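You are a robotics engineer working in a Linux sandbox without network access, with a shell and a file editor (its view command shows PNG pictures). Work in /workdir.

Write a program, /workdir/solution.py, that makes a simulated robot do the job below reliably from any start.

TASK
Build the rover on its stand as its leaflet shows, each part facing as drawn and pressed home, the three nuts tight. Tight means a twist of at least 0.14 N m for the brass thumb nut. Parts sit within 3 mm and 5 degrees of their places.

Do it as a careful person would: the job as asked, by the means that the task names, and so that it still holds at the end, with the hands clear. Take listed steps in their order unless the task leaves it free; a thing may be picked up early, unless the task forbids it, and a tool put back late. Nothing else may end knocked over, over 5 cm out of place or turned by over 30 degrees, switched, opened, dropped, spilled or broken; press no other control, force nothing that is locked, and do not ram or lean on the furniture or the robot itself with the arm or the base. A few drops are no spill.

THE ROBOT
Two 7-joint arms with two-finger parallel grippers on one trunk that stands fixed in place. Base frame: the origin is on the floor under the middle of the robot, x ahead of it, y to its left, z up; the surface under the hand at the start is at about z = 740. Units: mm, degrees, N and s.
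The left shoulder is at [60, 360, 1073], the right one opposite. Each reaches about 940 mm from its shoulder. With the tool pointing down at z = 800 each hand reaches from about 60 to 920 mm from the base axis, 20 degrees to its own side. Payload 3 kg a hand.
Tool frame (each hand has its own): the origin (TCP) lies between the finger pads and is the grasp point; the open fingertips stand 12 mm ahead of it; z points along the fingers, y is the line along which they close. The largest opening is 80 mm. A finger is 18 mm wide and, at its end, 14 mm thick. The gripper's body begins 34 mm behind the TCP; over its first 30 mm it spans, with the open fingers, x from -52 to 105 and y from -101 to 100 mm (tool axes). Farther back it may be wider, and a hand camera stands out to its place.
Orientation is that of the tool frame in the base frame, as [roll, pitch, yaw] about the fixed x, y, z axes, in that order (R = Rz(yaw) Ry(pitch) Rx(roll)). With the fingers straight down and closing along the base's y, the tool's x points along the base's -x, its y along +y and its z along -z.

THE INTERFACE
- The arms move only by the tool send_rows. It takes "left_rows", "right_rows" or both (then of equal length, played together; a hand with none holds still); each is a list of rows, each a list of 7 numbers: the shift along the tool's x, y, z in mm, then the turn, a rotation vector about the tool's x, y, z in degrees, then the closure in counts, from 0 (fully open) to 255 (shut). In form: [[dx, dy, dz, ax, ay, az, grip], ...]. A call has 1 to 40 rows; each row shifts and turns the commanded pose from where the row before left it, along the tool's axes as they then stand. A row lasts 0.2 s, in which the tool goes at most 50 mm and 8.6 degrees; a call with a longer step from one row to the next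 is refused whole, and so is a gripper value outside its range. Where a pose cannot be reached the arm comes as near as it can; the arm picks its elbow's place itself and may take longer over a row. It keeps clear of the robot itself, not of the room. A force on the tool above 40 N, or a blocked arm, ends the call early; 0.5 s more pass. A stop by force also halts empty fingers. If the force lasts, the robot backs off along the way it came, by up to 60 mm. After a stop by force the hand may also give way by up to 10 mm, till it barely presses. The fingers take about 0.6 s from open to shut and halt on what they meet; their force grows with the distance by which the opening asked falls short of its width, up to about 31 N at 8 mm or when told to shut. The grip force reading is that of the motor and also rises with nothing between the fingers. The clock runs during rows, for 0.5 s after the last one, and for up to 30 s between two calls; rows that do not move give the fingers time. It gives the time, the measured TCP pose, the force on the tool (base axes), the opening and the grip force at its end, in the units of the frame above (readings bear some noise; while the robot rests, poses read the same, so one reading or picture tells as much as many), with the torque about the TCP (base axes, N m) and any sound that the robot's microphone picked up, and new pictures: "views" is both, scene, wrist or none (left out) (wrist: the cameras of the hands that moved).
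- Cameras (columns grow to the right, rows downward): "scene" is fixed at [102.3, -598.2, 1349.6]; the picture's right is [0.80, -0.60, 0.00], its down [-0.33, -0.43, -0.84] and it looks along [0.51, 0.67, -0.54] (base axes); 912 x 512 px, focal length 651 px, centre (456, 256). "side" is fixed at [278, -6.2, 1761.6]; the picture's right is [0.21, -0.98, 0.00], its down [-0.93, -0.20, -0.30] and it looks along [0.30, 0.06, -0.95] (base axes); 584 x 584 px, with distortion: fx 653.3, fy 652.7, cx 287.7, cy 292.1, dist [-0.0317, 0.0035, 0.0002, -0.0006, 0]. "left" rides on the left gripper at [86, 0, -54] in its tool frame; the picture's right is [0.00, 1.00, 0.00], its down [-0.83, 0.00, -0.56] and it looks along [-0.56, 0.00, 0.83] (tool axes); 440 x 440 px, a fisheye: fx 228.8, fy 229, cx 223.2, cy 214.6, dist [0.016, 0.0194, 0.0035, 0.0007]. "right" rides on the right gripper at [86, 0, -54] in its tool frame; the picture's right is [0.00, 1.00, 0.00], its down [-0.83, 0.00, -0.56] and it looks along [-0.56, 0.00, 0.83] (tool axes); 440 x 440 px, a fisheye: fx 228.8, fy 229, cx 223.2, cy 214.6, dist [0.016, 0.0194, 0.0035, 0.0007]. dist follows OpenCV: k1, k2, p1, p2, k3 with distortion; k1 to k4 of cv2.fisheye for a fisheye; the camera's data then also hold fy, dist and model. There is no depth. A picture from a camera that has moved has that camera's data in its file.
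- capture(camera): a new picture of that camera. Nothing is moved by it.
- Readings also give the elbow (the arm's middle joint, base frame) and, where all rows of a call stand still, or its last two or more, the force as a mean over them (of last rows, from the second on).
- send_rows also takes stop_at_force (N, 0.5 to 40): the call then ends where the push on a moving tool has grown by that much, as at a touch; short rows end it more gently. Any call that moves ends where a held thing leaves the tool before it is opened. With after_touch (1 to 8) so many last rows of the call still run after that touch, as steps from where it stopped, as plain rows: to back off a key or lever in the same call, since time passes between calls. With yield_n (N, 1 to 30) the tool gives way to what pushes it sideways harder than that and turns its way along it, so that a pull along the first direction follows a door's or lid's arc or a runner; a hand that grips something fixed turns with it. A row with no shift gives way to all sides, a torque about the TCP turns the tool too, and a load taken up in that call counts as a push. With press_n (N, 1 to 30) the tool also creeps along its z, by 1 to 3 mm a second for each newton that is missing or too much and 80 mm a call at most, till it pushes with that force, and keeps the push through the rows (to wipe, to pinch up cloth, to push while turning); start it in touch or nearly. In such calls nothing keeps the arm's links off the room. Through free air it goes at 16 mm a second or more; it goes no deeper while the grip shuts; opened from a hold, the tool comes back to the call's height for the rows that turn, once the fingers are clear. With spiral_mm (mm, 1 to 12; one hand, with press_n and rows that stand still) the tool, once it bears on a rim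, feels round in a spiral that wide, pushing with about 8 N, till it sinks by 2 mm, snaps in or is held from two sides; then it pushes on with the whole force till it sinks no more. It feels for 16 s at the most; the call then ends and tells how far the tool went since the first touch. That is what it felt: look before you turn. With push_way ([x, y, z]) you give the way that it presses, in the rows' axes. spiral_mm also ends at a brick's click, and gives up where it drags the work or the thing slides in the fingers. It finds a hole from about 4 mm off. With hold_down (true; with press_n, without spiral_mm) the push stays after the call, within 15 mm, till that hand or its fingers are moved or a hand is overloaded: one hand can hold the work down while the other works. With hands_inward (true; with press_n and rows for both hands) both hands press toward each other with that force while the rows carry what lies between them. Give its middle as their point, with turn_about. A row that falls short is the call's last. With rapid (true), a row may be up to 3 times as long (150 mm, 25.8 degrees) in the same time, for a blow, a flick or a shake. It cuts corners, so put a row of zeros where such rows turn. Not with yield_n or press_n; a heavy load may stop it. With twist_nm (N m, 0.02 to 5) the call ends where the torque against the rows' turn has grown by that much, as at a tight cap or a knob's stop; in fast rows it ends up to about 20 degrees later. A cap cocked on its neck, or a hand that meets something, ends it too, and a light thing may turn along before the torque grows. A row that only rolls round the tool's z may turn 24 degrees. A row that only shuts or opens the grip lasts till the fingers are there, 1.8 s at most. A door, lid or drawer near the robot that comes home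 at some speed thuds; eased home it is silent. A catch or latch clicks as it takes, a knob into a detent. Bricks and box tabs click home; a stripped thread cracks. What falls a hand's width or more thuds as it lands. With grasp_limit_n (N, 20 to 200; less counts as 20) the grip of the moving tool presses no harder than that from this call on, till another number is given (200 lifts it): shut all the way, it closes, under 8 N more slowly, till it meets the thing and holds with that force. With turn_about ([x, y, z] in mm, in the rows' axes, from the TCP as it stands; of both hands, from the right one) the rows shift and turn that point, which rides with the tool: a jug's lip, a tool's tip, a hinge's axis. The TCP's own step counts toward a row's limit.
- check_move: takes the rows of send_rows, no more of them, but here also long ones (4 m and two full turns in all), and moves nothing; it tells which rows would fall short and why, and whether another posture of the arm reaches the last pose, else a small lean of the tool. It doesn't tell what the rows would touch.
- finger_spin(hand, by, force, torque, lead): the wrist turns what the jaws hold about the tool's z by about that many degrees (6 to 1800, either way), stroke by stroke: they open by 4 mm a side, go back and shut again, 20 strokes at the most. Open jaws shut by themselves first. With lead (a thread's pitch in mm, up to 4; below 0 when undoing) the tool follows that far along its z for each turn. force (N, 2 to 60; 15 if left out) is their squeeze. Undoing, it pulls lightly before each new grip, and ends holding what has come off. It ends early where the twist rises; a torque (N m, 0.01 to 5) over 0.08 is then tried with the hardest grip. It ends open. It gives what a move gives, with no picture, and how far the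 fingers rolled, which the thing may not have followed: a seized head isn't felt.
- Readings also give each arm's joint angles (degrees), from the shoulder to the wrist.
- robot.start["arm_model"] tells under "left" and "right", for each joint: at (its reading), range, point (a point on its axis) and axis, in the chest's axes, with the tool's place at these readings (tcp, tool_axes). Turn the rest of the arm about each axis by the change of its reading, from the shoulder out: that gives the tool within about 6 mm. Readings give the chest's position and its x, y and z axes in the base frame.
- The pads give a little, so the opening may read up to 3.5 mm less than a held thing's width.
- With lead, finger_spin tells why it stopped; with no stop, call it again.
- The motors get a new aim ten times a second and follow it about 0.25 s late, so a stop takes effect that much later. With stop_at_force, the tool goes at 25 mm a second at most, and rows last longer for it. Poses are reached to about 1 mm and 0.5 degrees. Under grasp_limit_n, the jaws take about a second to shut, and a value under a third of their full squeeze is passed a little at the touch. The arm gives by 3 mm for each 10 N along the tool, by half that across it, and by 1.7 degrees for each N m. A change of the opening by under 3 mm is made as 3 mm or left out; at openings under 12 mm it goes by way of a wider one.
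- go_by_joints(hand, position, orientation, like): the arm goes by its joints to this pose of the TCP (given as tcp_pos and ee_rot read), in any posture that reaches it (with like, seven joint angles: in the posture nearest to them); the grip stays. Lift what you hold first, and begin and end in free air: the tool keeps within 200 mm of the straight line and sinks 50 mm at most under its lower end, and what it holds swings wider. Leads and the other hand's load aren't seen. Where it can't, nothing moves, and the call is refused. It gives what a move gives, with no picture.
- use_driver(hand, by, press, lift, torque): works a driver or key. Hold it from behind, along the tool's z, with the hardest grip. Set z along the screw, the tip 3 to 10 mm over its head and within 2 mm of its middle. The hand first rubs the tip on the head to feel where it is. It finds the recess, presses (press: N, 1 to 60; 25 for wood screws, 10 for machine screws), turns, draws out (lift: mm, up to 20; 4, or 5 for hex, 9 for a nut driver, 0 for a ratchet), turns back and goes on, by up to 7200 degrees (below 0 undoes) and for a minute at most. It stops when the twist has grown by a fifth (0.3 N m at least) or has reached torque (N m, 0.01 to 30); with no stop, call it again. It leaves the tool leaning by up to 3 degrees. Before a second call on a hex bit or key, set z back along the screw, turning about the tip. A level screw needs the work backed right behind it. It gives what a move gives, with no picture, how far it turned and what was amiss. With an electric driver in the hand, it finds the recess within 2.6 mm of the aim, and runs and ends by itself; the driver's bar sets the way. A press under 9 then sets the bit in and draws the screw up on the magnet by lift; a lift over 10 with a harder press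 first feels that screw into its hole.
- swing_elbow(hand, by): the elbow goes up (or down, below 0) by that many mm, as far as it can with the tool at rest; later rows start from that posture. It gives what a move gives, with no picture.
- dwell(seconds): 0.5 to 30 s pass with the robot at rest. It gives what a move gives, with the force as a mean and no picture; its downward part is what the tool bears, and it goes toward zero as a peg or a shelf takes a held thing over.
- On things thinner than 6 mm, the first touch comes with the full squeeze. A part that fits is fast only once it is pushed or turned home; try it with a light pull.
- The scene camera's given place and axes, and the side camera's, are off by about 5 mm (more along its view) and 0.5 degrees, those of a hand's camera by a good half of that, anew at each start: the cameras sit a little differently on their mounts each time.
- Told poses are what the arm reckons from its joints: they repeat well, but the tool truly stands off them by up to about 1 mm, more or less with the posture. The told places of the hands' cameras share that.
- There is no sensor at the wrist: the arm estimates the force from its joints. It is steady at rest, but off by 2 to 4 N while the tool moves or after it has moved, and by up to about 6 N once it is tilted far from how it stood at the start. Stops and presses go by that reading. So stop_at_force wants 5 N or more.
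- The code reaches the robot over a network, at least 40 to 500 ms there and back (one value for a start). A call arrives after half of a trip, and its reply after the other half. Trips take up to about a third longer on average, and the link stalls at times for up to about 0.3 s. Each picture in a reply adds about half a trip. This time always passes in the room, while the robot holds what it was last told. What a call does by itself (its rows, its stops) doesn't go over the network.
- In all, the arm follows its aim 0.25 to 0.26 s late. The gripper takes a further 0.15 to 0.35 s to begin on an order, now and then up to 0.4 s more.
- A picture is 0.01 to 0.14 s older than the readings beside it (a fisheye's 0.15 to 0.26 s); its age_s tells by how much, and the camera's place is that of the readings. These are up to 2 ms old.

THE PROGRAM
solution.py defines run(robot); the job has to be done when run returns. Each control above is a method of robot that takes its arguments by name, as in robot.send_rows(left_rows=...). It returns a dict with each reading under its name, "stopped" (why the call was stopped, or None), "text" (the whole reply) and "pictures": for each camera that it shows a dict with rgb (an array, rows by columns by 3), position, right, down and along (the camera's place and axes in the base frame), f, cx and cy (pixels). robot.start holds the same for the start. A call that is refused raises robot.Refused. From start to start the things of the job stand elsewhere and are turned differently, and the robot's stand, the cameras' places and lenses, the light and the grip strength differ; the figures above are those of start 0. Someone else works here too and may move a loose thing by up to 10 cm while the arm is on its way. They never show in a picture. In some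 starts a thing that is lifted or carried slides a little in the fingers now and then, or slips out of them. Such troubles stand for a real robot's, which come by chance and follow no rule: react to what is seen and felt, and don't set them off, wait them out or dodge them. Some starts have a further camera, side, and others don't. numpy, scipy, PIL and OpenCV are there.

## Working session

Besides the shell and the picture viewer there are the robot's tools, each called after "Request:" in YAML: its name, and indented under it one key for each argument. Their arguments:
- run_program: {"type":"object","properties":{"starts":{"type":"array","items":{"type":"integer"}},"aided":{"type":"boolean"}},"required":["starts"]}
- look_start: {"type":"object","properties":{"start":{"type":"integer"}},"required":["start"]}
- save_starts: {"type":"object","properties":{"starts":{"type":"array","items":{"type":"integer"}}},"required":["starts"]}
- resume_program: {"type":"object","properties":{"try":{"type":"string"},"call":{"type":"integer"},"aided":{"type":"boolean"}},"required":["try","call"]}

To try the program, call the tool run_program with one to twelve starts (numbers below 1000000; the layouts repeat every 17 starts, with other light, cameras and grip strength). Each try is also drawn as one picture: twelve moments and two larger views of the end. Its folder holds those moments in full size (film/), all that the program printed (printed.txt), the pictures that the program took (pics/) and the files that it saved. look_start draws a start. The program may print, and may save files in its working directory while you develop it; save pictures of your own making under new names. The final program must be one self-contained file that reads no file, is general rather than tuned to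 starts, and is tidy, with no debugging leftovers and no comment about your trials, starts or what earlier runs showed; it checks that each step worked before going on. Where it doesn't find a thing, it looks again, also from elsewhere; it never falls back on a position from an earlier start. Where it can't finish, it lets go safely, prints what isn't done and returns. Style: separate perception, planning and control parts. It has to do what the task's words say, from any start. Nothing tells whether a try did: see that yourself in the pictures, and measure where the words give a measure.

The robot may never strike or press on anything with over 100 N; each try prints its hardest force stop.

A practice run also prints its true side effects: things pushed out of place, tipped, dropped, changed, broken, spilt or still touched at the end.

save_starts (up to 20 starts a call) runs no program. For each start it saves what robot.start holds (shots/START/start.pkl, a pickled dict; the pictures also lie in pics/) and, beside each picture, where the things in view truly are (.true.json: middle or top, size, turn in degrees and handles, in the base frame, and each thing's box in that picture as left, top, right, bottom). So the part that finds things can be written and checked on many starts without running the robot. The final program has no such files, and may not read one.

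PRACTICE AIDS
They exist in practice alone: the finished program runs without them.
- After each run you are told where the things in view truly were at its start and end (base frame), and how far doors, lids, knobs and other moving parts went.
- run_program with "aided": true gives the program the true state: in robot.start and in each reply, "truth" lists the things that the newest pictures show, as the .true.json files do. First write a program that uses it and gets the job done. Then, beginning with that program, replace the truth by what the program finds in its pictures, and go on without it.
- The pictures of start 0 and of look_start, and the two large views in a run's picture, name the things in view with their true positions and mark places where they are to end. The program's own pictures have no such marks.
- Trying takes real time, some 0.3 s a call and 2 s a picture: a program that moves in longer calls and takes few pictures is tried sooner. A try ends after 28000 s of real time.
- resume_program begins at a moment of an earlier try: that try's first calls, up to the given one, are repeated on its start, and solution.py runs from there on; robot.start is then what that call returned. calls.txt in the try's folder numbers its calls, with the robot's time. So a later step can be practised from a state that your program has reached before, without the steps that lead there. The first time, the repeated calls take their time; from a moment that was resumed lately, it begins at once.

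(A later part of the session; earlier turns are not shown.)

```bash
cd /workdir; ls; ls src dev; wc -l src/*; cat /tmp/rand1.txt | cut -c1-220; ps aux | grep t_rand | head
```

```text
dev
old
pics
runs
shots
solution.py
src
src_011
src_012
src_014
src_016
start0
dev:
__pycache__
ba0.py
build.py
cal0.npy
cal8.pkl
camlib.py
chassis.pkl
chassis2.pkl
chassis3.pkl
colours.pkl
ctl0.py
ctl1.py
ed.py
fit2.py
fit3.py
fit4.py
fit_chassis.py
fit_parts.py
lay.py
layouts.pkl
lg.sh
lib.py
logview.py
mont.py
names.py
o1.py
o2.py
rl.py
shapes0.py
t_b2.py
t_bench.py
t_bias.py
t_cal.py
t_cal2.py
t_cal3.py
t_cal4.py
t_cal5.py
t_cls.py
t_col.py
t_dbg.py
t_dist.py
t_find.py
t_gap.py
t_gap2.py
t_knock.py
t_out.py
t_pick.py
t_plan.py
t_rand.py
t_res.py
t_right.py
t_s1.py
t_seat.py
t_seat2.py
t_slide.py
t_st2.py
t_stock.py
t_stuck.py
t_tw.py
t_w.py
true8_12.pkl
true8_13.pkl
true8_14.pkl
true8_2.pkl
true8_22.pkl
true8_4.pkl
true8_7.pkl
true8_8.pkl
true8_9.pkl
vw.py
x_drop.py
x_edge.py
x_nut.py
x_probe.py

src:
a_geometry.py
b_shapes.py
c_render.py
d_fit.py
e_find.py
e_work.py
f_plan.py
g_arm.py
h_job.py
z_dev.py
   112 src/a_geometry.py
   284 src/b_shapes.py
   208 src/c_render.py
   161 src/d_fit.py
   257 src/e_find.py
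   182 src/e_work.py
   405 src/f_plan.py
   163 src/g_arm.py
   499 src/h_job.py
    22 src/z_dev.py
  2293 total
2 [780. -20.] ok ~ ~ driver@[-48. 108.] 8/1 ~ ~ 37s
3 [780.  30.] ok ~ ~ ~ radio@[-172.  -48.] 9/2 22s
4 [ 780. -120.] ok yellow motor@[68. 88.] 9/5 ~ ~ ~ wheel@[-75. 165.] 7/0 11s
Traceback (most recent call last):
  File "/workdir/dev/t_rand.py", line 42, in <genexpr>
    b.clear_the_way(); ok=all(b.do(step) for step in STEPS)
                              ~~~~^^^^^^
  File "<string>", line 454, in do
  File "<string>", line 431, in attempt
  File "<string>", line 346, in fit
  File "<string>", line 270, in unblock
  File "/workdir/dev/t_rand.py", line 36, in lose
    def lose(s,find,suspect=False): s.notes.append(f'STUCK {find.kind}@{(find.pose[:2,3]-s.C[:2,3]).round()}'); raise StopIteration
                                                                                                                ^^^^^^^^^^^^^^^^^^^
StopIteration

The above exception was the direct cause of the following exception:

Traceback (most recent call last):
  File "/workdir/dev/t_rand.py", line 42, in <module>
    b.clear_the_way(); ok=all(b.do(step) for step in STEPS)
                          ~~~^^^^^^^^^^^^^^^^^^^^^^^^^^^^^^
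RuntimeError: generator raised StopIteration
agent     9559  0.0  0.0   4320  2664 ?        S    20:55   0:00 grep t_rand
```

```bash
cd /workdir; cat src/h_job.py
```

```text
# ----------------------------------------------------------------------------
# Control: the job
# ----------------------------------------------------------------------------


class Builder:
    ATTEMPTS = 16
    THREAD_PITCH, TIGHT = 1.25, 0.14

    def __init__(self, robot):
        self.robot = robot
        self.arms = {side: Arm(robot, side) for side in ("left", "right")}
        _CAMS.update({side: arm.camera for side, arm in self.arms.items()})  #dev
        self.work, self.shunned, self.last_seen, self.thread, self.trouble = None, [], {}, 0.0, ""
        self.chance = np.random.default_rng(0)

    # Moving about

    def planner(self, without=(), fitted=None):
        relief = Relief(self.work.bench, self.work.scene(without, fitted))
        return Planner({side: arm.linkage for side, arm in self.arms.items()}, relief, self.shunned)

    def use(self, side):
        """One arm, with the other out of its way."""
        for arm in self.arms.values():
            if arm.side != side or arm.askew():
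                self.park(arm)
        self.arms[side].parked = False
        return self.arms[side]

    def park(self, arm):
        if not arm.parked:
            self.travel(arm, tool_pose((430, -arm.linkage.sense * 600, 1030), 180 - arm.linkage.sense * 25))
            arm.straighten()
            arm.parked = True
        return True

    def legs(self, arm, goal):
        if self.work is None:
            return [arm.linkage.sweep(arm.aim, goal, arm.joints[6])]
        points = [HAND_POINTS, finger_points(round(max(arm.width, arm.opening)))]
        points += [carry(arm.load.pose, cloud(arm.load.kind, 4))] if arm.load else []
        return self.planner().route(arm.side, arm.aim, goal, arm.joints[6], np.vstack(points))

    def travel(self, arm, goal):
        for _ in range(3):
            if all(arm.move(*leg, step=45 if len(leg) > 1 else 30) for leg in self.legs(arm, goal)):
                if apart(arm.aim, arm.pose)[0] > 1.3:
                    arm.settle(goal, 1.3)
                return
            if length(arm.force) > 12:
                arm.rise(30)
                break
        raise Setback("the arm fell short")

    def look(self, side, point, yaw=180, tilt=15, ahead=190):
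        """A list with a sight of a point, or with none where the arm can't get one."""
        relief = self.work and self.planner().relief
        for pose in self.arms[side].linkage.vantages(np.asarray(point, float), yaw, tilt, ahead):
            if not relief or relief.room(carry(pose, HAND_POINTS) - 15 * UP, 10) == 10:
                arm = self.use(side)
                self.attempt(self.travel, arm, pose)
                return [Sight(arm.view())]
        return []

    def nearer_side(self, point):
        return min(self.arms, key=lambda side: length(point - self.arms[side].linkage.shoulder) + 40 * self.arms[side].parked)

    def sides(self):
        """Both arms' names, the one at work first."""
        return sorted(self.arms, key=lambda side: self.arms[side].parked)

    # Finding things

    def sweep_bench(self, side, middle):
        """Sights of one arm's side of the bench."""
        sense, spots = -self.arms[side].linkage.sense, ((-30, 100, 290), (60, 190, 190), (-140, 170, 190))
        return sum((self.look(side, (middle[0] + x, middle[1] + sense * y, BENCH_TOP), ahead=ahead) for x, y, ahead in spots), [])

    def look_for_chassis(self):
        for side, (x, y) in itertools.product(self.arms, ((650, 100), (650, 0), (560, 260))):
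            spot = x, -self.arms[side].linkage.sense * y, BENCH_TOP
            for sight in self.look(side, spot, ahead=290):
                guess = find_chassis(sight, spot)
                if guess is not None:
                    return guess
        raise Setback("the chassis isn't found")

    def survey(self):
        guess, sights, close = self.look_for_chassis(), [], []
        for side in self.sides():
            sense, wide = self.arms[side].linkage.sense, self.sweep_bench(side, guess[:3, 3])
            ways = (180 + sense * 90, 0), (180, 0), (180 - sense * 90, 20)
            around = sum((self.look(side, guess[:3, 3], yaw, tilt, 115) for yaw, tilt in ways), [])
            sights, close = sights + wide + around, close + wide[:1] + around
        self.work = Workplace(sights, close, guess)
        log('chassis', six(self.work.chassis), 'stand', six(self.work.stand), [arm.camera.mount for arm in self.arms.values()], self.work.agreement)  #dev
        if self.work.agreement < 0.5:
            raise Setback("the pictures of the chassis don't agree")
        self.work.take_stock(sights, 350)
        if any(self.work.missing(step.kind) for step in STEPS):
            self.work.take_stock(self.sights_of_bench(), 440)
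        return True

    def sights_of_bench(self):
        middle, sights = self.work.stand[:3, 3] + np.r_[self.chance.uniform(-30, 30, 2), 0], []
        for side in self.sides():
            sense = -self.arms[side].linkage.sense
            sights += self.sweep_bench(side, middle)
            for x, y, yaw in (-140, 20, 180), (20, 100, 180 - sense * 70), (-30, 300, 180):
                sights += self.look(side, (middle[0] + x, middle[1] + sense * y, BENCH_TOP), yaw, 10, 150)
        return sights

    def sights_around(self, point, ahead):
        side, yaws = self.nearer_side(point), np.array([180, 110, 250]) + self.chance.uniform(-15, 15)
        sights = sum((self.look(side, point, yaw, 10, ahead) for yaw in yaws), [])
        for sight in sights:
            self.work.bench.trim(sight)
        return sights

    def discover(self, kind, sights, middle, reach):
        """A part that some sights show within reach of a point, or None.  A doubtful match gets a closer look."""
        find = self.work.search(sights, kind, middle, reach)
        if 0.4 < find.score < self.work.SURE:
            sights = self.sights_around(find.centre, 90)
            find = self.work.search(sights, kind, find.centre, 40)
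        log('discover', kind, find.score, find.centre, 'up', find.pose[2, :3].round(2).tolist(), 'yaw', heading(find.pose[:3, 0]), 'fallen', find.fallen)  #dev
        [keep('discover', sight.view, [(SHAPES[kind], find.pose)]) for sight in sights[-3:]]  #dev
        return self.work.add(find, sights) if find.score > self.work.LIKE + 0.06 * find.fallen else None

    def look_for(self, kind):
        """Search where a part was last seen, then all over the bench."""
        work, find = self.work, None
        if kind in self.last_seen:
            spot = np.r_[self.last_seen.pop(kind)[:2], BENCH_TOP]
            find = self.discover(kind, self.sights_around(spot, 170), spot, 190)
        find = find or self.discover(kind, self.sights_of_bench(), work.stand[:3, 3], 450)
        if not find:
            work.impostors = [(name, pose) for name, pose in work.impostors if name != kind]
        return find

    def lose(self, find, suspect=False):
        """Forget a part's place.  A suspect that never matched well is taken for something else."""
        self.work.loose.remove(find)
        self.last_seen[find.kind] = find.centre
        if suspect and find.score < 0.7 and not find.fallen:
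            self.work.impostors.append((find.kind, find.pose))

    def check_neighbours(self, arm, find):
        view = arm.view()
        sight = Sight(view)
        for other in self.work.loose[:]:
            near = other is not find and apart(other.pose, find.pose)[0] < 200
            if near and sight.worth(SHAPES[other.kind], other.pose) > 0 and not self.work.confirm(other, view):
                self.lose(other)

    # Taking, carrying and setting down

    def ways(self, step):
        """The further poses that the tool takes at a seat, as changes in the base frame."""
        if step.kind == "nut":
            return [spun(np.eye(4), self.work.seat(step)[:3, 3], angle) for angle in (-30, -60)]
        return [shift(*-self.work.way(step) * (step.entry + 8))] if step.kind == "wheel" else []

    def choose(self, step):
        """A loose part, its transfer, and whether that leads straight to the step's seat.  A fallen part comes first."""
        for find in self.work.loose:
            if find.fallen:
                picks = self.planner().picks(find.kind, find.pose)
                return find, self.planner([find]).righting(find.kind, picks, self.chance.integers(360)), False
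        options, seat, ways = [], self.work.seat(step), self.ways(step)
        for find in sorted(self.work.finds(step.kind), key=merit, reverse=True):
            doubt, planner = 20 * max(0.0, 0.72 - find.score), self.planner([find])
            limit = min([cost for cost, *_ in options], default=math.inf) - doubt
            transfer = planner.transfer(step.kind, find.pose, seat, ways, limit)
            options.append((transfer.cost + doubt, find, transfer, planner))
        _, find, transfer, planner = min(options, key=first)
        if transfer.cost > (12 if step.kind == "wheel" else 3):
            relay = planner.relay(step.kind, find.pose, seat, ways, transfer.cost - 2)
            if relay.cost < math.inf:
                return find, relay, False
        return find, transfer, True

    def take(self, find, transfer):
        """Look at a loose part, close the fingers on it, and check the hold."""
        arm, grasp, pick, planned = self.use(transfer.side), transfer.grasp, transfer.pick, find.pose
        log('take', find.kind, find.pose[:3, 3], transfer.side, f'cost {transfer.cost:.1f} tilt {grasp.tilt} rough {grasp.rough} width {grasp.width:.1f} pick {pick.cost:.1f} open {pick.opening:.0f} place {transfer.place.cost:.1f}', np.round(arm.linkage.posture(pick.tool)), np.round(arm.linkage.posture(transfer.place.tool)))  #dev
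        arm.opening = pick.opening
        self.travel(arm, raised(pick.tool, Planner.LOOK_HEIGHT))
        view = arm.view()
        if not self.work.confirm(find, view) and (not find.fallen or Sight(view).worth(SHAPES[find.kind], find.pose) > 0):
            self.shunned += [pick.tool] if find.fallen else []
            self.lose(find, True)
            raise Setback("the part isn't where it was")
        change, (distance, angle) = find.pose @ inverse(planned), apart(planned, find.pose)
        if distance > 5 or angle > 6:
            raise Setback("the part has moved")
        tool = change @ pick.tool
        arm.move(raised(tool, 42), step=8)
        if not arm.feel(tool, 5) and apart(arm.pose, tool)[0] > 3:
            self.shunned.append(tool)
            arm.rise()
            self.check_neighbours(arm, find)
            raise Setback("something is in the way of the hand")
        seen = self.work.sighting(find, arm.view(), 2)
        if seen.score < 0.45 or apart(seen.pose, find.pose)[0] > 5.5:
            self.shunned.append(tool)
            arm.rise()
            raise Setback("the part isn't between the fingers")
        arm.jaws(0, 2)
        if arm.empty or not (grasp.rough or -2.8 < arm.width - grasp.width < 1.2):
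            self.shunned.append(tool)
            self.lose(find, arm.empty)
            arm.let_go(pick.opening)
            arm.rise()
            raise Setback("the fingers didn't close on the part")
        x, _, z = (inverse(arm.pose) @ change @ pick.part @ grasp.pose)[:3, 3]
        load = Load(find.kind, grasp, find.pose, shift(x, 0, z) @ inverse(grasp.pose), arm.view())
        keep('taken', load.view, [(SHAPES[load.kind], load.view.tool @ load.pose)])  #dev
        self.work.loose.remove(find)
        arm.load = load
        arm.rise(35)
        return arm

    def check_hold(self, arm):
        """See whether the load has slid in the fingers, and by how much."""
        load, view = arm.load, arm.view()
        slide, score = slide_between(load.view, view, SHAPES[load.kind], load.pose_as_taken)
        load.pose = slide @ load.pose_as_taken
        log('  slide', six(shift(z=-7) @ slide @ shift(z=7))[[0, 2, 4]], 'score', score, 'width', view.width, load.view.width); keep('hover', view, [(SHAPES[load.kind], view.tool @ load.pose)])  #dev
        if score < 0.18 or abs(view.width - load.view.width) > 2.5:
            raise Setback("the part sits badly in the fingers")

    def set_down(self, arm, hold):
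        """Lower the load till it rests, let go, and see how it lies."""
        find = Find(arm.load.kind, hold.part, 1.0)
        self.travel(arm, raised(hold.tool, 30))
        arm.feel(raised(hold.tool, -6), 4)
        arm.let_go(max(hold.opening, arm.width + 6))
        self.last_seen[find.kind] = find.centre
        arm.rise(80)
        self.look_for(find.kind)

    def put_aside(self, arm):
        """Set the load down where there is room, however it sits in the fingers."""
        load, planner = arm.load, self.planner()
        grasp = Grasp(inverse(load.pose), arm.width + 1, rough=True)
        stops = [load.origin] if load.kind == "wheel" else [load.origin] + sum(planner.stops(load.kind), [])
        hold = min((planner.hold(arm.side, grasp, lookalikes(load.kind, stop), planner.PICK_GAPS) for stop in stops), key=price)
        if hold.cost == math.inf:
            hold = Hold(0, load.origin, load.origin @ load.grasp.pose, arm.width + 10)
        self.set_down(arm, hold)

    def move_away(self, find):
        """Take a loose part to a free spot from which it can be fitted later."""
        step = [step for step in STEPS if step.kind == find.kind][-1]
        relay = self.planner([find]).relay(find.kind, find.pose, self.work.seat(step))
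        log('move away', find.kind, relay.cost)  #dev
        if relay.cost < math.inf:
            self.set_down(self.take(find, relay), relay.place)
        return relay.cost < math.inf

    def clear_the_way(self):
        """Move those parts now that the growing rover would hem in."""
        turns = {step.kind: index for index, step in enumerate(STEPS) if step.kind not in ("battery", "wheel")}
        for find in self.work.loose[:]:
            if find in self.work.loose and find.kind in turns and apart(find.pose, self.work.stand)[0] < 200:
                if not self.planner([find], STEPS[:turns[find.kind]]).picks(find.kind, find.pose, 7):
                    self.attempt(self.move_away, find)
                    self.empty_hands()

    def unblock(self, find):
        """Move a neighbour that keeps the hand from a part; failing that, have the part looked at afresh."""
        others = [other for other in self.work.loose if other is not find and other.kind != "wheel"]
        for other in sorted(others, key=lambda other: apart(other.pose, find.pose)[0])[:3]:
            if self.planner([find, other]).picks(find.kind, find.pose) and self.move_away(other):
                return
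        self.lose(find, True)

    # Fitting parts

    def depth(self, arm, step):
        """How far the load still is from its seat, along the way that it goes in."""
        seat, load = (carry(pose, centre_of_mass(step.kind)) for pose in (self.work.seat(step), arm.pose @ arm.load.pose))
        return (seat - load) @ self.work.way(step)

    def offer(self, arm, step, place):
        """Bring the load just before its seat, allowing for how it sits in the fingers."""
        way, hover = self.work.way(step), step.entry + (8 if step.kind == "wheel" else 14)
        goal = place.part @ inverse(arm.load.pose)
        if apart(arm.aim, goal)[0] > hover + 6 or apart(arm.aim, goal)[1] > 5:
            self.travel(arm, moved(goal, -way * hover))
        self.check_hold(arm)
        goal = place.part @ inverse(arm.load.pose)
        if max(apart(goal, place.tool)) > 3:
            grasp, planner = Grasp(inverse(arm.load.pose), arm.load.grasp.width), self.planner()
            hold = planner.hold(arm.side, grasp, lookalikes(step.kind, self.work.seat(step)), planner.RELEASE_GAPS, self.ways(step))
            log('  replanned hold', hold.cost, place.cost)  #dev
            if hold.cost > place.cost + 3:
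                raise Setback("the part has slid too far in the fingers")
            place, goal = hold, hold.tool
            if max(apart(arm.aim, moved(goal, -way * hover))) > 10:
                self.travel(arm, moved(goal, -way * hover))
        arm.move(moved(goal, -way * hover))
        if not arm.feel(moved(goal, -way * (step.entry + 3)), 4) and self.depth(arm, step) > step.entry + 4.5:
            arm.move(moved(goal, -way * hover), step=6)
            raise Setback("something is in the way of the part")
        arm.settle(moved(goal, -way * (step.entry + 3)))
        return place

    def enter(self, arm, step):
        """Feel the load into its socket or onto its stud, and press it home.  Tells whether it is there."""
        way = self.work.way(step)
        for _ in range(2):
            arm.feel(moved(arm.aim, way * (self.depth(arm, step) + 3)))
            log('  felt', step.name, self.depth(arm, step))  #dev
            if self.depth(arm, step) > step.inside - 0.5 and not arm.snapped:
                arm.spiral(way, 14 if step.snaps else 8, 3.5)
                log('  spiral', step.name, self.depth(arm, step), 'lateral', six(inverse(self.work.seat(step)) @ arm.pose @ arm.load.pose)[:3], arm.snapped)  #dev
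            depth = self.depth(arm, step)
            if step.snaps and (depth < step.inside + 1.2 or arm.snapped):
                arm.push(way, (14, 20, 24, 28, 31, 31))
                log('  pressed', step.name, self.depth(arm, step), arm.snapped)  #dev
                return arm.snapped
            if depth < step.inside or depth > step.entry - 3:
                return depth < step.inside
        return False

    def insert(self, arm, step, place):
        arm.snapped, way = False, self.work.way(step)
        for _ in range(3):
            place = self.offer(arm, step, place)
            if self.enter(arm, step):
                break
            if not arm.feel(moved(arm.aim, way * (self.depth(arm, step) - step.entry - 8)), 4) and self.depth(arm, step) < 1.5:
                break
        else:
            raise Setback("the part doesn't go in")
        if step.kind == "nut":
            self.thread = step.entry
            arm.move(raised(arm.aim, -1.5))
            arm.circle((arm.pose @ arm.load.pose)[:3, 3], 60)
        arm.let_go(place.opening)
        self.work.fitted.append(step)
        arm.rise()

    def fit(self, step):
        """Take a part to its seat, or at least one stage nearer."""
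        for kind in list(self.last_seen):
            if self.work.missing(kind) > 0:
                self.look_for(kind)
        if not self.work.finds(step.kind):
            self.look_for(step.kind)
        if not self.work.finds(step.kind):
            raise Setback("the part isn't found")
        find, transfer, direct = self.choose(step)
        if transfer.cost == math.inf:
            self.unblock(find)
            raise Setback("there is no way to take the part")
        arm = self.take(find, transfer)
        if direct:
            self.insert(arm, step, transfer.place)
        else:
            self.set_down(arm, transfer.place)

    def check_seat(self, step, within):
        """How far a fitted part is seen from its seat, if at all.  One that turns up elsewhere counts as loose again."""
        work, side, seat = self.work, self.sides()[0], self.work.seat(step)[:3, 3]
        error = work.at_seat(self.arms[side].view(), step)
        for yaw in 180, 120, 240:
            if error is None or length(error) > within:
                errors = [work.at_seat(sight.view, step) for sight in self.look(self.nearer_side(seat), seat, yaw, ahead=110)]
                error = min((other for other in [error] + errors if other is not None), key=length, default=None)
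        if error is None:
            work.fitted.remove(step)
            self.last_seen[step.kind] = seat
            find = self.attempt(self.look_for, step.kind)
            if find:
                aside = across(find.centre - carry(work.seat(step), centre_of_mass(step.kind)), work.way(step))
                if length(aside) > 5 or leaning(step.kind, find.pose) > 15:
                    raise Setback("the part didn't stay in its place")
                work.loose.remove(find)
            work.fitted.append(step)
        return error

    def tighten(self, step):
        """Run a nut down stroke by stroke, and on till it has borne the twist asked for several times running."""
        centre = self.work.seat(step)[:3, 3]
        stroke = self.planner().stroke(centre)
        if stroke.cost == math.inf:
            raise Setback("there is no way to turn the nut")
        log('stroke', stroke.cost, stroke.side, stroke.grasp.tilt, stroke.start, stroke.arc)  #dev
        arm, grasp, firm = self.use(stroke.side), stroke.grasp, 0
        start = shift(*centre) @ turn(z=stroke.start) @ grasp.pose

        def swing(angle, sink=0.0):
            if grasp.tilt:
                arm.circle(centre, angle, sink)
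            else:
                arm.move(raised(arm.aim, -sink / 2))
                arm.roll(angle)

        def level():
            return np.clip(self.thread - 0.7, 0, None)

        arm.opening = grasp.width + 6
        self.travel(arm, raised(start, level() + 25))
        free, self.thread = arm.feel(raised(start, level()), 4), max(self.thread, 0)
        while free and self.thread > -6:
            arm.settle(raised(start, level()), 0.6)
            arm.jaws(0)
            if abs(arm.width - grasp.width + 1) > 2:
                break
            if self.thread <= 0:
                firm = 0 if arm.circle(centre, 40, 0.3, twist_nm=self.TIGHT) else firm + 1
                log('  twist test', firm)  #dev
            turned, arc = wrap(heading(start[:3, 1]) - heading(arm.aim[:3, 1])), min(stroke.arc, 90) if firm else stroke.arc
            height, self.thread = level(), self.thread - self.THREAD_PITCH * arc / 360
            swing(max(arc - turned, 5), height - level() + 0.3)
            held = arm.torque[2]  #dev
            arm.let_go(grasp.width + 6)
            log('  twist', held - arm.torque[2], 'thread', self.thread)  #dev
            swing(-arc)
            if firm >= 3 and (grasp.tilt or arm.spin_tight(self.TIGHT + 0.01, self.THREAD_PITCH)):
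                arm.rise()
                return
        arm.let_go(grasp.width + 6)
        arm.rise()
        raise Setback("the nut doesn't get tight")

    def finish(self, step):
        """Check a fitted part, and do up a nut."""
        if step.kind == "nut":
            self.check_seat(step, step.entry + 2)
            self.tighten(step)
        error = self.check_seat(step, 3)
        if error is None or length(error) > 3:
            self.thread = 0.0 if error is None else error[2]
            raise Setback("the part isn't seen in its place")
        return True

    # The whole job

    def attempt(self, action, *arguments):
        """What an action gives, or None after a setback."""
        try:
            return action(*arguments)
        except (Setback, self.robot.Refused) as setback:
            log('SETBACK', setback); print(f'setback [{_LOG[1]}]', getattr(arguments[-1] if arguments else 0, 'name', ''), setback)  #dev
            self.trouble = str(setback)
            return None

    def empty_hands(self):
        for arm in self.arms.values():
            for _ in range(3):
                if arm.load and not arm.empty:
                    self.attempt(self.put_aside, arm)
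            if arm.load:
                self.last_seen[arm.load.kind], arm.load = arm.pose[:3, 3], None
                if not arm.empty:
                    arm.feel(placed(arm.aim, np.r_[arm.aim[:2, 3], BENCH_TOP]), 5)
                    arm.let_go(arm.width + 10)
                    arm.rise()

    def do(self, step):
        """Whether a step has been done and checked."""
        checks = 3 if step.kind == "nut" else 1
        for _ in range(self.ATTEMPTS):
            self.empty_hands()
            if step not in self.work.fitted:
                self.attempt(self.fit, step)
            if step in self.work.fitted:
                if self.attempt(self.finish, step):
                    return True
                checks -= step in self.work.fitted
                if not checks:
                    break
        return False

    def build(self):
        if any(self.attempt(self.survey) for _ in range(2)):
            self.clear_the_way()
            for step in STEPS:
                log('=====', step.name)  #dev
                if not self.do(step):
                    if step not in self.work.fitted:
                        break
                    print(f"Not sure of the {step.name}: {self.trouble}.")
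                log('DONE', step.name, True)  #dev
        left = [step.name for step in STEPS if self.work is None or step not in self.work.fitted]
        if left:
            print(f"Not done: {', '.join(left)} ({self.trouble}).")
        self.empty_hands()
        for side in self.sides():
            self.attempt(self.park, self.arms[side])


def run(robot):
    Builder(robot).build()
```

```bash
cd /workdir; cat src/e_find.py src/e_work.py
```

```text
# ----------------------------------------------------------------------------
# Perception: finding things by their colours
# ----------------------------------------------------------------------------

HUES = ("yellow", "orange", "red", "purple", "blue", "teal", "board", "green", "white")
CLASSES = HUES + ("black",)
LIKENESS = dict(brass="yellow", plate="white", tab="white", finger="white", steel="white", hole="black")
CLASS_OF = np.array([[LIKENESS.get(material, material) == name for name in CLASSES] for material in MATERIALS], np.float32)
CLASS_OF[MATERIALS.index("steel"), -2:] = 0.65, 0.15
KEY_COLOURS = {"chassis": "blue", "battery": "green", "bumper": "orange", "sleeve": "white", "yellow motor": "yellow",
               "blue motor": "blue", "deck": "board", "nut": "yellow", "sensor": "teal", "wheel": "black",
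               "cradled wheel": "black", "radio": "purple", "driver": "red"}


def ramp(values, low, high):
    return np.clip((values - low) / (high - low), 0, 1)


def chroma(colours):
    return (colours - colours.mean(-1, keepdims=True)) / (colours.sum(-1, keepdims=True) + 0.05)


def colour_classes(view):
    """For each pixel, how much it belongs to each of CLASSES.  The bench, lit or in shadow, belongs to none."""
    relative = blur(view.image, 0.5) / view.bench.astype(np.float32)
    hue, bright = chroma(relative), relative.mean(2)
    hues = chroma(np.array([COLOURS[name] for name in HUES], np.float32))
    reach, along = (hues * hues).sum(1), hue @ hues.T
    share = np.clip(along / reach, 0, 1.3)
    miss = (hue * hue).sum(2, keepdims=True) - 2 * share * along + share * share * reach
    miss += 0.0006 * (share < 0.3)
    nearness = np.exp((miss.min(2, keepdims=True) - miss) / 0.0006)
    classes = nearness / nearness.sum(2, keepdims=True) * ramp(share, 0.25, 0.7)
    bare = (classes.sum(2) < 0.1) * (bright > 0.3) * view.usable
    small = [cv2.resize(layer, None, fx=0.25, fy=0.25, interpolation=cv2.INTER_AREA) for layer in (bare * bright, bare)]
    total, weight = (blur(layer, 2.5) + 0.02 * blur(layer, 10) + 1e-5 for layer in small)
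    bright = bright / cv2.resize(total / weight, bright.shape[::-1])
    classes[..., :-1] *= ramp(bright, 0.1, 0.25)[..., None]
    uncoloured = 1 - classes[..., :-1].sum(2)
    black = uncoloured * ramp(bright, 0.62, 0.38)
    classes[..., -1] = np.maximum(classes[..., -1] * ramp(bright, 0.38, 0.62), uncoloured * ramp(bright, 1.2, 1.5))
    return np.dstack([classes, black])


class Sight:
    """What a view shows clear of the hand, in colour classes and edges."""

    def __init__(self, view):
        self.view, lens = view, view.lens
        self.classes, self.edges = (255 * colour_classes(view)).astype(np.uint8), view.edges(3)
        fingers = Drawing(lens, view.in_camera([view.fingers]), (0, 0, lens.cols, lens.rows), 1).face > 0
        self.clear = (view.usable > 0) & (cv2.dilate(fingers.astype(np.uint8), np.ones((11, 11), np.uint8)) == 0)
        self.clear[[0, -1]] = self.clear[:, [0, -1]] = False
        self.unexplained = self.classes

    def discount(self, scene):
        """Leave those colours out of any search that the known things of a scene account for."""
        lens = self.view.lens
        drawing = Drawing(lens, self.view.in_camera(scene), (0, 0, lens.cols, lens.rows), 1)
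        self.unexplained = self.classes * (cv2.dilate(CLASS_OF[drawing.material[drawing.face]], np.ones((5, 5), np.uint8)) < 0.5)

    def sample(self, layer, points):
        """A layer of the picture at a grid of points in space, and where it counts."""
        pixels = self.view.pixel(points).astype(np.float32)
        return [cv2.remap(image.astype(np.float32), pixels, None, cv2.INTER_LINEAR) for image in (layer, self.clear)]

    def worth(self, shape, pose):
        """How good a look this is at a thing."""
        middles = carry(pose, [solid.pose[:3, 3] + sign * solid.pose[:3, :3] @ solid.half for solid in shape for sign in (-1, 1)])
        cols, rows = np.clip(self.view.pixel(middles), 0, (self.view.lens.cols - 1, self.view.lens.rows - 1)).astype(int).T
        way = self.view.pose[:3, 3] - pose[:3, 3]
        return max(0.0, 2 * self.clear[rows, cols].mean() - 1) ** 2 * max(way[2], 0) / length(way) ** 2

    def match(self, shape, pose, slack=0.0, others=()):
        """How well a thing's colours match, from 0 to 1, at its best place within slack of a pose; and that place."""
        view = self.view
        scene = view.in_camera([(shape, pose)])
        play = round(slack * view.lens.focal[0] / length(scene[0][1][:3, 3]))
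        window = window_around(view.lens, scene, 4)
        if window is None:
            return 0.0, pose
        left, top, right, bottom = window
        drawing = Drawing(view.lens, scene + view.in_camera(others), window, 1)
        own = drawing.owner[drawing.face] == 0
        clear = self.clear[top:bottom, left:right] & (own | (drawing.face == 0))
        drawn = blur(CLASS_OF[drawing.material[drawing.face]] * own[..., None], 0.7) * clear[..., None]
        around = cv2.dilate(own.astype(np.float32), np.ones((7, 7), np.uint8)) * clear
        rows = np.clip(np.arange(top - play, bottom + play), 0, view.lens.rows - 1)
        cols = np.clip(np.arange(left - play, right + play), 0, view.lens.cols - 1)
        seen = self.classes[np.ix_(rows, cols)] * np.float32(1 / 255)
        extent = (drawn * drawn).sum((0, 1))
        score = np.zeros((2 * play + 1,) * 2)
        for c in np.flatnonzero(extent > 2):
            common = cv2.matchTemplate(seen[..., c].copy(), drawn[..., c].copy(), cv2.TM_CCORR)
            present = cv2.matchTemplate(seen[..., c] ** 2, around, cv2.TM_CCORR)
            score += 2 * common / (present + extent[c]) * extent[c] ** 0.7 / (extent[extent > 2] ** 0.7).sum()
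        row, col = np.unravel_index(score.argmax(), score.shape)
        pixel = view.pixel(pose[:3, 3])
        return float(score.max()), placed(pose, view.on_level(pixel + (col - play, row - play), pose[2, 3]))

    def outline(self, shape, pose, others=()):
        """The share of a thing's edges that the picture shows."""
        view = self.view
        scene = view.in_camera([(shape, pose), view.fingers, *others])
        window = window_around(view.lens, scene[:1], 5)
        if window is None:
            return 0.0
        area, drawing = np.s_[window[1]:window[3], window[0]:window[2]], Drawing(view.lens, scene, window, 2)
        colours = view.tints[drawing.material] * drawing.lighting(view.up)[:, None]
        colours[0] = view.bench
        own = (drawing.owner[drawing.foremost(2)[0]] == 0) & (view.usable[area] > 0)
        own &= blur(drawing.per_pixel((drawing.material == VAGUE)[drawing.face]), 1.0) < 0.05
        drawn = edge_field(blur(drawing.per_pixel(colours[drawing.face]), 1.0), view.bench, 0.04, 5) * own[..., None]
        return float((self.edges[area] * drawn).sum() / (np.linalg.norm(drawn, axis=2).sum() + 1))

    def likeness(self, shape, pose, others=()):
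        """How well both the colours and the edges of a thing match at a pose."""
        colours = self.match(shape, pose, 1.0, others)[0]
        return min(0.5 * colours + self.outline(shape, pose, others), 1.3 * colours)


def grid(middle, reach, height, step):
    """Points on a level square; the first index counts along x."""
    along = np.arange(-reach, reach + step, step, dtype=float)
    x, y = np.meshgrid(middle[0] + along, middle[1] + along, indexing="ij")
    return np.dstack([x, y, np.full(x.shape, float(height))])


def colour_spots(sights, name, points, size):
    """The places, strongest first, where the sights agree on a patch of a colour."""
    total, weight = 0.0, 0.05
    for sight in sights:
        values, clear = sight.sample(sight.unexplained[..., CLASSES.index(name)], points)
        total, weight = total + values * clear / 255, weight + clear
    sigma = size / (points[1, 0, 0] - points[0, 0, 0])
    strength = blur(total / weight, sigma) - blur(total / weight, 2 * sigma)
    peaks = (strength == cv2.dilate(strength, np.ones((2 * int(2 * sigma) + 1,) * 2, np.uint8))) & (strength > 0.02)
    return points[peaks][np.argsort(-strength[peaks])]


class Find:
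    def __init__(self, kind, pose, score):
        self.kind, self.pose, self.score = kind, pose, score

    @property
    def fallen(self):
        return has_fallen(self.kind, self.pose)

    @property
    def centre(self):
        return carry(self.pose, centre_of_mass(self.kind))


def merit(find):
    return find.score


def best_sights(sights, shape, pose, count):
    ranked = sorted(((sight.worth(shape, pose), n) for n, sight in enumerate(sights)), reverse=True)
    return [sights[n] for worth, n in ranked[:count] if worth > 0.35 * ranked[0][0] > 0]


def guesses(sights, kind, lies, middle, reach, count, allowed=lambda point: True):
    """Where things of a kind may lie, in one of some ways, within reach of a point.  For each place its rival poses."""
    shape, key = SHAPES[kind], CLASSES.index(KEY_COLOURS[kind])
    keyed = [carry(solid.pose, Drawing.CORNERS * solid.half) for solid in shape if CLASS_OF[solid.material, key] == 1]
    anchor = np.average(np.mean(keyed, 1), 0, np.ptp(keyed, axis=1).prod(1))
    _, width, span = np.sort(np.ptp(np.vstack(keyed), axis=0))
    size = 0.3 * math.sqrt(width * span)
    points = grid(middle, reach, np.median([carry(lie, anchor)[2] for lie in lies]), max(2.5, size / 4))
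    spots = [spot for spot in colour_spots(sights, CLASSES[key], points, size) if allowed(spot)]
    places = []
    for spot in spots[:count * (12 if ROUND.get(kind) == 2 else 2) + 3]:
        trials = []
        for lie in lies:
            poses = [shift(*spot[:2]) @ turn(z=yaw) @ shift(*-carry(lie, anchor)[:2]) @ lie
                     for yaw in range(0, 1 if stands_on_end(kind, lie) else 360, 15)]
            looks = best_sights(sights, shape, poses[0], 3)
            matches = [[sight.match(shape, pose, 0.5 * (span - width + size) + 6) for sight in looks] for pose in poses]
            matches = [sorted(match, key=first)[len(match) // 3:] for match in matches if match]
            trials += [(np.mean([score for score, _ in match]), match[-1][1], id(lie)) for match in matches]
        rivals = []
        for score, pose, lie in sorted(trials, key=first, reverse=True):
            distinct = all(lie != other or apart(pose, rival)[1] > 40 for _, rival, other in rivals)
            if distinct and score > max([0.4] + [rival[0] - 0.12 for rival in rivals]) and allowed(pose[:3, 3]):
                rivals.append((score, pose, lie))
        places += [rivals[:3 + len(lies)]] if rivals else []
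    chosen = []
    for rivals in sorted(places, key=lambda rivals: -rivals[0][0]):
        if all(apart(rivals[0][1], poses[0])[0] > 0.5 * width + 5 for poses in chosen):
            chosen.append([pose for _, pose, _ in rivals])
    return chosen[:3 * count + 1]


def settled(sights, kind, poses, others=(), play=0):
    """A thing, fitted to the best sights of it from the best of some poses.  With play, its height and lean are open too."""
    shape, finds = SHAPES[kind], [Find(kind, poses[0], 0.0)]
    for pose in poses:
        looks = best_sights(sights, shape, pose, 4)
        if looks:
            body = Body(shape, pose, (8, 8, play, 3 * play, 3 * play, 15), shift(*carry(pose, centre_of_mass(kind))))
            refine([sight.view for sight in looks[:3]], [body], others, (2, 2, 1, 1, 1, 0.5, 0.5, 0) if play else (2, 1, 1, 0.5, 0))
            scores = sorted(sight.likeness(shape, body.pose, others) for sight in looks)
            finds.append(Find(kind, body.pose, np.mean(scores[len(scores) // 3:])))
    return max(finds, key=merit)


class Bench:
    """What the sights show of the bench around the stand: how high its leaflets are, and its clutter may be."""

    REACH, STEP, LEAFLET_SLOPE = 520, 2, 2.3
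    FRONT_EDGE, WALL = -252, 350

    def __init__(self, sights, middle):
        self.middle = np.round(middle[:2])
        points = grid(self.middle, self.REACH, BENCH_TOP, self.STEP)
        low, high = (self._share(sights, points + height * UP, lambda classes: classes.sum(2) > 60)[1] for height in (7, 30))
        self.clutter = (low * np.where(high, 75, 25)).astype(np.float32)
        white, hull = self._share(sights, points, lambda classes: classes[..., CLASSES.index("white")] > 100)
        behind = points[..., 0] > middle[0] + 110
        paper = cv2.morphologyEx((behind & hull & (white > 0.6)).astype(np.uint8), cv2.MORPH_OPEN, np.ones((3, 25), np.uint8))
        paper = cv2.dilate(paper, np.ones((1, 9), np.uint8))
        foot = np.where(paper.any(0), paper.argmax(0), len(paper))
        foot = maximum_filter1d(minimum_filter1d(foot, 41), 41)
        foot = minimum_filter1d(np.where(foot < minimum_filter1d(foot, 81) + 15, foot, len(paper)), 3)
        run = (np.arange(len(paper))[:, None] - foot + 3) * self.STEP
        self.leaflets = np.clip(self.LEAFLET_SLOPE * run, 0, 320).astype(np.float32)
        self.leaflets[points[..., 0] > middle[0] + self.WALL] = 600
        self.cores = minimum_filter1d(self.leaflets, 17)
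        self.clutter[points[..., 0] < middle[0] + self.FRONT_EDGE + 8] = 20

    def trim(self, sight):
        """The side edges of the leaflets are drawn in where a further sight shows the bench there."""
        paper, clear = sight.sample(sight.classes[..., -2:].sum(2) > 60, grid(self.middle, self.REACH, BENCH_TOP, self.STEP))
        bare = cv2.erode(((paper < 0.5) & (clear > 0.9)).astype(np.uint8), np.ones((5, 5), np.uint8)) > 0
        self.leaflets[bare] = self.cores[bare]

    @staticmethod
    def _share(sights, points, test):
        """The share of the sights in which each point passes a test, and whether it does in nearly all of them."""
        total, weight = 0.0, 0.0
        for sight in sights:
            values, clear = sight.sample(test(sight.classes), points)
            total, weight = total + values * clear, weight + clear
        return total / (weight + 1e-3), total >= 0.85 * weight - 0.2

    def cell(self, point):
        return tuple(np.clip(np.round((point[:2] - self.middle + self.REACH) / self.STEP), 0, len(self.clutter) - 1).astype(int))

    def is_open(self, point):
        return point[0] > self.middle[0] + self.FRONT_EDGE + 5 and self.leaflets[self.cell(point + (8, 0, 0))] == 0

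    def account_for(self, kind, pose):
        """A thing that is known is no clutter."""
        outline = cv2.convexHull(np.array([self.cell(point)[::-1] for point in carry(pose, cloud(kind, 12))], np.int32))
        cv2.fillConvexPoly(self.clutter, outline, 0)
        cv2.polylines(self.clutter, [outline], True, 0, 32 // self.STEP)
# ----------------------------------------------------------------------------
# Perception: what is known of the workplace, and how pictures bring it up to date
# ----------------------------------------------------------------------------


def starting_pose(kind):
    return shift(z=BENCH_TOP + CRADLE_HEIGHT * (kind == "wheel"))


def covers(kind, pose, point, margin):
    """Whether a point lies over a thing."""
    level = spun(pose, pose[:3, 3], -heading(pose[:3, 0]))
    outline = carry(level, cloud(kind, 12))[:, :2]
    point = carry(level @ inverse(pose), point)[:2]
    return bool((outline.min(0) - margin < point).all() and (point < outline.max(0) + margin).all())


def hub_outward(sights, pose):
    """A wheel's pose, turned round if its hub is seen on the other face."""
    vote = 0.0
    for sight in sights:
        eye = carry(inverse(pose), sight.view.pose[:3, 3])
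        face = carry(pose @ shift(y=9.5 * np.sign(eye[1])) @ turn(x=90), grid((0, 0), 9, 0, 1.5))
        orange, clear = sight.sample(sight.classes[..., CLASSES.index("orange")], face)
        vote += np.sign(eye[1]) * (eye[1] / length(eye) ** 2) ** 2 * clear.min() * (min(orange.mean() / 255, 0.2) - 0.08)
    return pose @ turn(z=180) if vote > 0 else pose


def find_chassis(sight, middle):
    places = guesses([sight], "chassis", [shift(z=BENCH_TOP + CHASSIS_HEIGHT)], middle, 400, 1)
    finds = [settled([sight], "chassis", poses) for poses in places]
    log('chassis', [(round(f.score, 2), f.pose[:3, 3]) for f in finds])  #dev
    return max(finds, key=merit).pose if any(find.score > 0.6 for find in finds) else None


def find_mount(camera, sights, guess):
    """Set roughly how far a camera is off its told place, from the chassis's size and place in sights from several sides.

    Gives the chassis's pose as that camera then sees it."""
    trials, shape = [], SHAPES["chassis"]
    for offset in range(-21, 22, 3):
        camera.mount = np.array([0, 0, offset, 0, 0, 0], float)
        matches = [sight.match(shape, sight.match(shape, guess, 30)[1], 4) for sight in sights]
        trials.append((sum(score for score, _ in matches), camera.mount, [pose[:3, 3] for _, pose in matches]))
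    _, camera.mount, places = max(trials, key=first)
    slopes = []
    for sight, place in zip(sights, places):
        axes, ray = sight.view.pose[:3, :2], place - sight.view.pose[:3, 3]
        slopes.append(np.c_[np.eye(2), np.outer(ray[:2], axes[2]) / ray[2] - axes[:2]])
    wanted = np.concatenate([place[:2] for place in places] + [(0, 0)])
    x, y, *camera.mount[:2] = np.linalg.lstsq(np.vstack(slopes + [np.eye(4)[2:] / 4]), wanted, rcond=None)[0]
    log('mount', camera.mount, [round(trial[0] / len(sights), 2) for trial in trials], x, y)  #dev
    return placed(guess, (x, y, guess[2, 3]))


class Workplace:
    """The rover as far as it is built, and the things around it."""

    BIG_TO_SMALL = "deck", "bumper", "yellow motor", "blue motor", "wheel", "battery", "sensor", "radio", "driver", "nut", "sleeve"
    LIKE, SURE = 0.58, 0.88

    def __init__(self, sights, close, guess):
        """Fitting the chassis and its stand to close sights from several sides also tells how the cameras are mounted."""
        for camera in dict.fromkeys(sight.view.camera for sight in close):
            guess = find_mount(camera, [sight for sight in close if sight.view.camera is camera], guess)
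        bodies = [Body(SHAPES[kind], guess, (5, 5, 0.05, 0.02, 0.02, 3)) for kind in ("chassis", "stand")]
        refine([sight.view for sight in close], bodies, levels=(3, 2, 2, 1, 1, 1, 1, 0.5, 0.5, 0.5, 0, 0, 0), mounts=True)
        self.chassis, self.stand = (body.pose for body in bodies)
        self.agreement = min(sight.likeness(SHAPES["chassis"], self.chassis, [(SHAPES["stand"], self.stand)]) for sight in close)
        self.bench = Bench(sights, self.stand[:3, 3])
        self.bench.account_for("stand", self.stand)
        self.fitted, self.loose, self.cradles, self.impostors = [], [], [], []

    def seat(self, step):
        return self.chassis @ step.seat

    def way(self, step):
        return self.chassis[:3, :3] @ step.way

    def scene(self, without=(), fitted=None):
        """Kinds and poses of all known things."""
        parts = [(step.kind, self.seat(step)) for step in (self.fitted if fitted is None else fitted)]
        return [("stand", self.stand), ("chassis", self.chassis)] + parts + self._unbuilt(without)

    def _unbuilt(self, without=()):
        return [("cradle", pose) for pose in self.cradles] + [(find.kind, find.pose) for find in self.loose if find not in without]

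    @staticmethod
    def _shapes_near(pose, scene):
        return [(SHAPES[kind], other) for kind, other in scene if length(other[:3, 3] - pose[:3, 3]) < 170]

    def finds(self, kind):
        return [find for find in self.loose if find.kind == kind]

    def missing(self, kind):
        return sum(step.kind == kind and step not in self.fitted for step in STEPS) - len(self.finds(kind))

    def may_lie_at(self, kind, point, width):
        """Whether a part is to be looked for at a point, up to width on either side of the stand."""
        return (abs(point[1] - self.stand[1, 3]) < width and self.bench.is_open(point)
                and all(name != kind or length((point - pose[:3, 3])[:2]) > 20 for name, pose in self.impostors))

    def take_stock(self, sights, width):
        """Search some sights for the parts whose places aren't known, standing as they were laid out."""
        def allowed(point):
            known = [("chassis", self.chassis)] + [(other.kind, other.pose) for other in self.loose]
            return self.may_lie_at(kind, point, width) and not any(covers(name, pose, point, 5) for name, pose in known)

        for kind in (kind for kind in self.BIG_TO_SMALL if self.missing(kind) > 0):
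            count, shape = self.missing(kind), "cradled wheel" if kind == "wheel" else kind
            places = guesses(sights, shape, [starting_pose(kind)], self.stand[:3, 3], width + 20, count, allowed)
            finds = sorted((settled(sights, shape, poses) for poses in places), key=merit, reverse=True)
            log('stock', kind, [(round(float(f.score), 2), f.pose[:2, 3].round().tolist(), round(heading(f.pose[:3, 0]))) for f in finds])  #dev
            for find in finds:
                if find.score > self.LIKE and self.missing(kind) > 0 and allowed(find.pose[:3, 3]):
                    self.add(Find(kind, find.pose, find.score), sights)
                    self.cradles += [find.pose] if kind == "wheel" else []

    def search(self, sights, kind, middle, reach):
        """The best match for a part that may have fallen: on any of its sides, on the bench or on top of the rover."""
        def allowed(point):
            return self.may_lie_at(kind, point, 440) and covers("stand", self.stand, point, 20 if level else -15) == bool(level)

        scene, finds = self.scene(), [Find(kind, shift(*middle), 0.0)]
        twins = [carry(pose, centre_of_mass(kind)) for name, pose in scene if name == kind]
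        for sight in sights:
            sight.discount([(SHAPES[name], pose) for name, pose in scene])
        for level in 0, 34, 48, 62:
            lies = [raised(pose, level) for pose in rests(kind) + [starting_pose(kind)] * (kind == "wheel")]
            places = guesses(sights, kind, lies, middle, reach, 1, allowed)[:2]
            for play, poses in itertools.product((5,) if level else (0, 5), places):
                find = settled(sights, kind, poses, self._shapes_near(poses[0], scene), play)
                find.score -= 0.01 * play
                log('  search', kind, level, play, len(poses), find.score, find.centre, 'up', find.pose[2, :3].round(2).tolist())  #dev
                if (find.fallen or not play) and all(length(find.centre - twin) > 10 for twin in twins):
                    finds.append(find)
                    if find.score > self.SURE:
                        return find
        return max(finds, key=merit)

    def add(self, find, sights):
        if find.kind == "wheel":
            find.pose = hub_outward(sights, find.pose)
        self.loose.append(find)
        self.bench.account_for(find.kind, find.pose)
        return find

    def sighting(self, find, view, spread):
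        """A loose part, fitted to a close view within some mm of where it was."""
        shape, sight = SHAPES[find.kind], Sight(view)
        others = self._shapes_near(find.pose, self.scene([find]))
        guess = sight.match(shape, find.pose, spread, others)[1] if spread > 2 else find.pose
        spin, play = 0 if stands_on_end(find.kind, guess) else 2 * spread, 0.2 * spread * find.fallen
        body = Body(shape, guess, (spread, spread, play, 2 * play, 2 * play, spin), shift(*carry(guess, centre_of_mass(find.kind))))
        pose = refine([view], [body], others, (2, 1, 1, 0.5, 0, 0))
        seen = Find(find.kind, hub_outward([sight], pose) if find.kind == "wheel" else pose, sight.likeness(shape, pose, others))
        log('confirm', find.kind, seen.score, six(inverse(find.pose) @ pose)[[0, 1, 5]]); keep('confirm', view, [(shape, pose)] + others)  #dev
        return seen

    def confirm(self, find, view):
        """Whether a loose part is seen near its place, which is then brought up to date."""
        seen = self.sighting(find, view, 6)
        if seen.score > self.LIKE:
            find.pose = seen.pose
        return seen.score > self.LIKE

    def at_seat(self, view, step):
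        """How far from its seat, as a vector, a part is seen on the rover; None where it isn't seen there."""
        shape, seat = SHAPES[step.kind], self.seat(step)
        built = [(SHAPES["chassis"], np.eye(4))] + [(SHAPES[other.kind], other.seat) for other in self.fitted if other is not step]
        rover = Body(merged(built), self.chassis, (0.8, 0.8, 0.4, 0.05, 0.05, 0.6))
        middle = shift(*cloud(step.kind, 12).mean(0))
        part = Body(shape, seat, (0.4, 0.4, 4, 1, 1, 0) if step.kind == "nut" else (1, 1, 1.5, 2, 2, 2), seat @ middle)
        if step.kind == "nut":
            part.step[2] = 3
            part.pose = raised(seat, 3)
        others = self._shapes_near(seat, [("stand", self.stand)] + self._unbuilt())
        refine([view], [part, rover], others, (3, 2, 1, 1, 0.5, 0, 0))
        score = Sight(view).likeness(shape, part.pose, others + [(rover.shape, rover.pose)])
        error = (part.pose @ middle - rover.pose @ step.seat @ middle)[:3, 3]
        log('seat', step.name, score, error, 'rover', rover.step); keep('seat', view, [(shape, part.pose), (rover.shape, rover.pose)] + others)  #dev
        return error if score > self.LIKE - 0.03 else None
```

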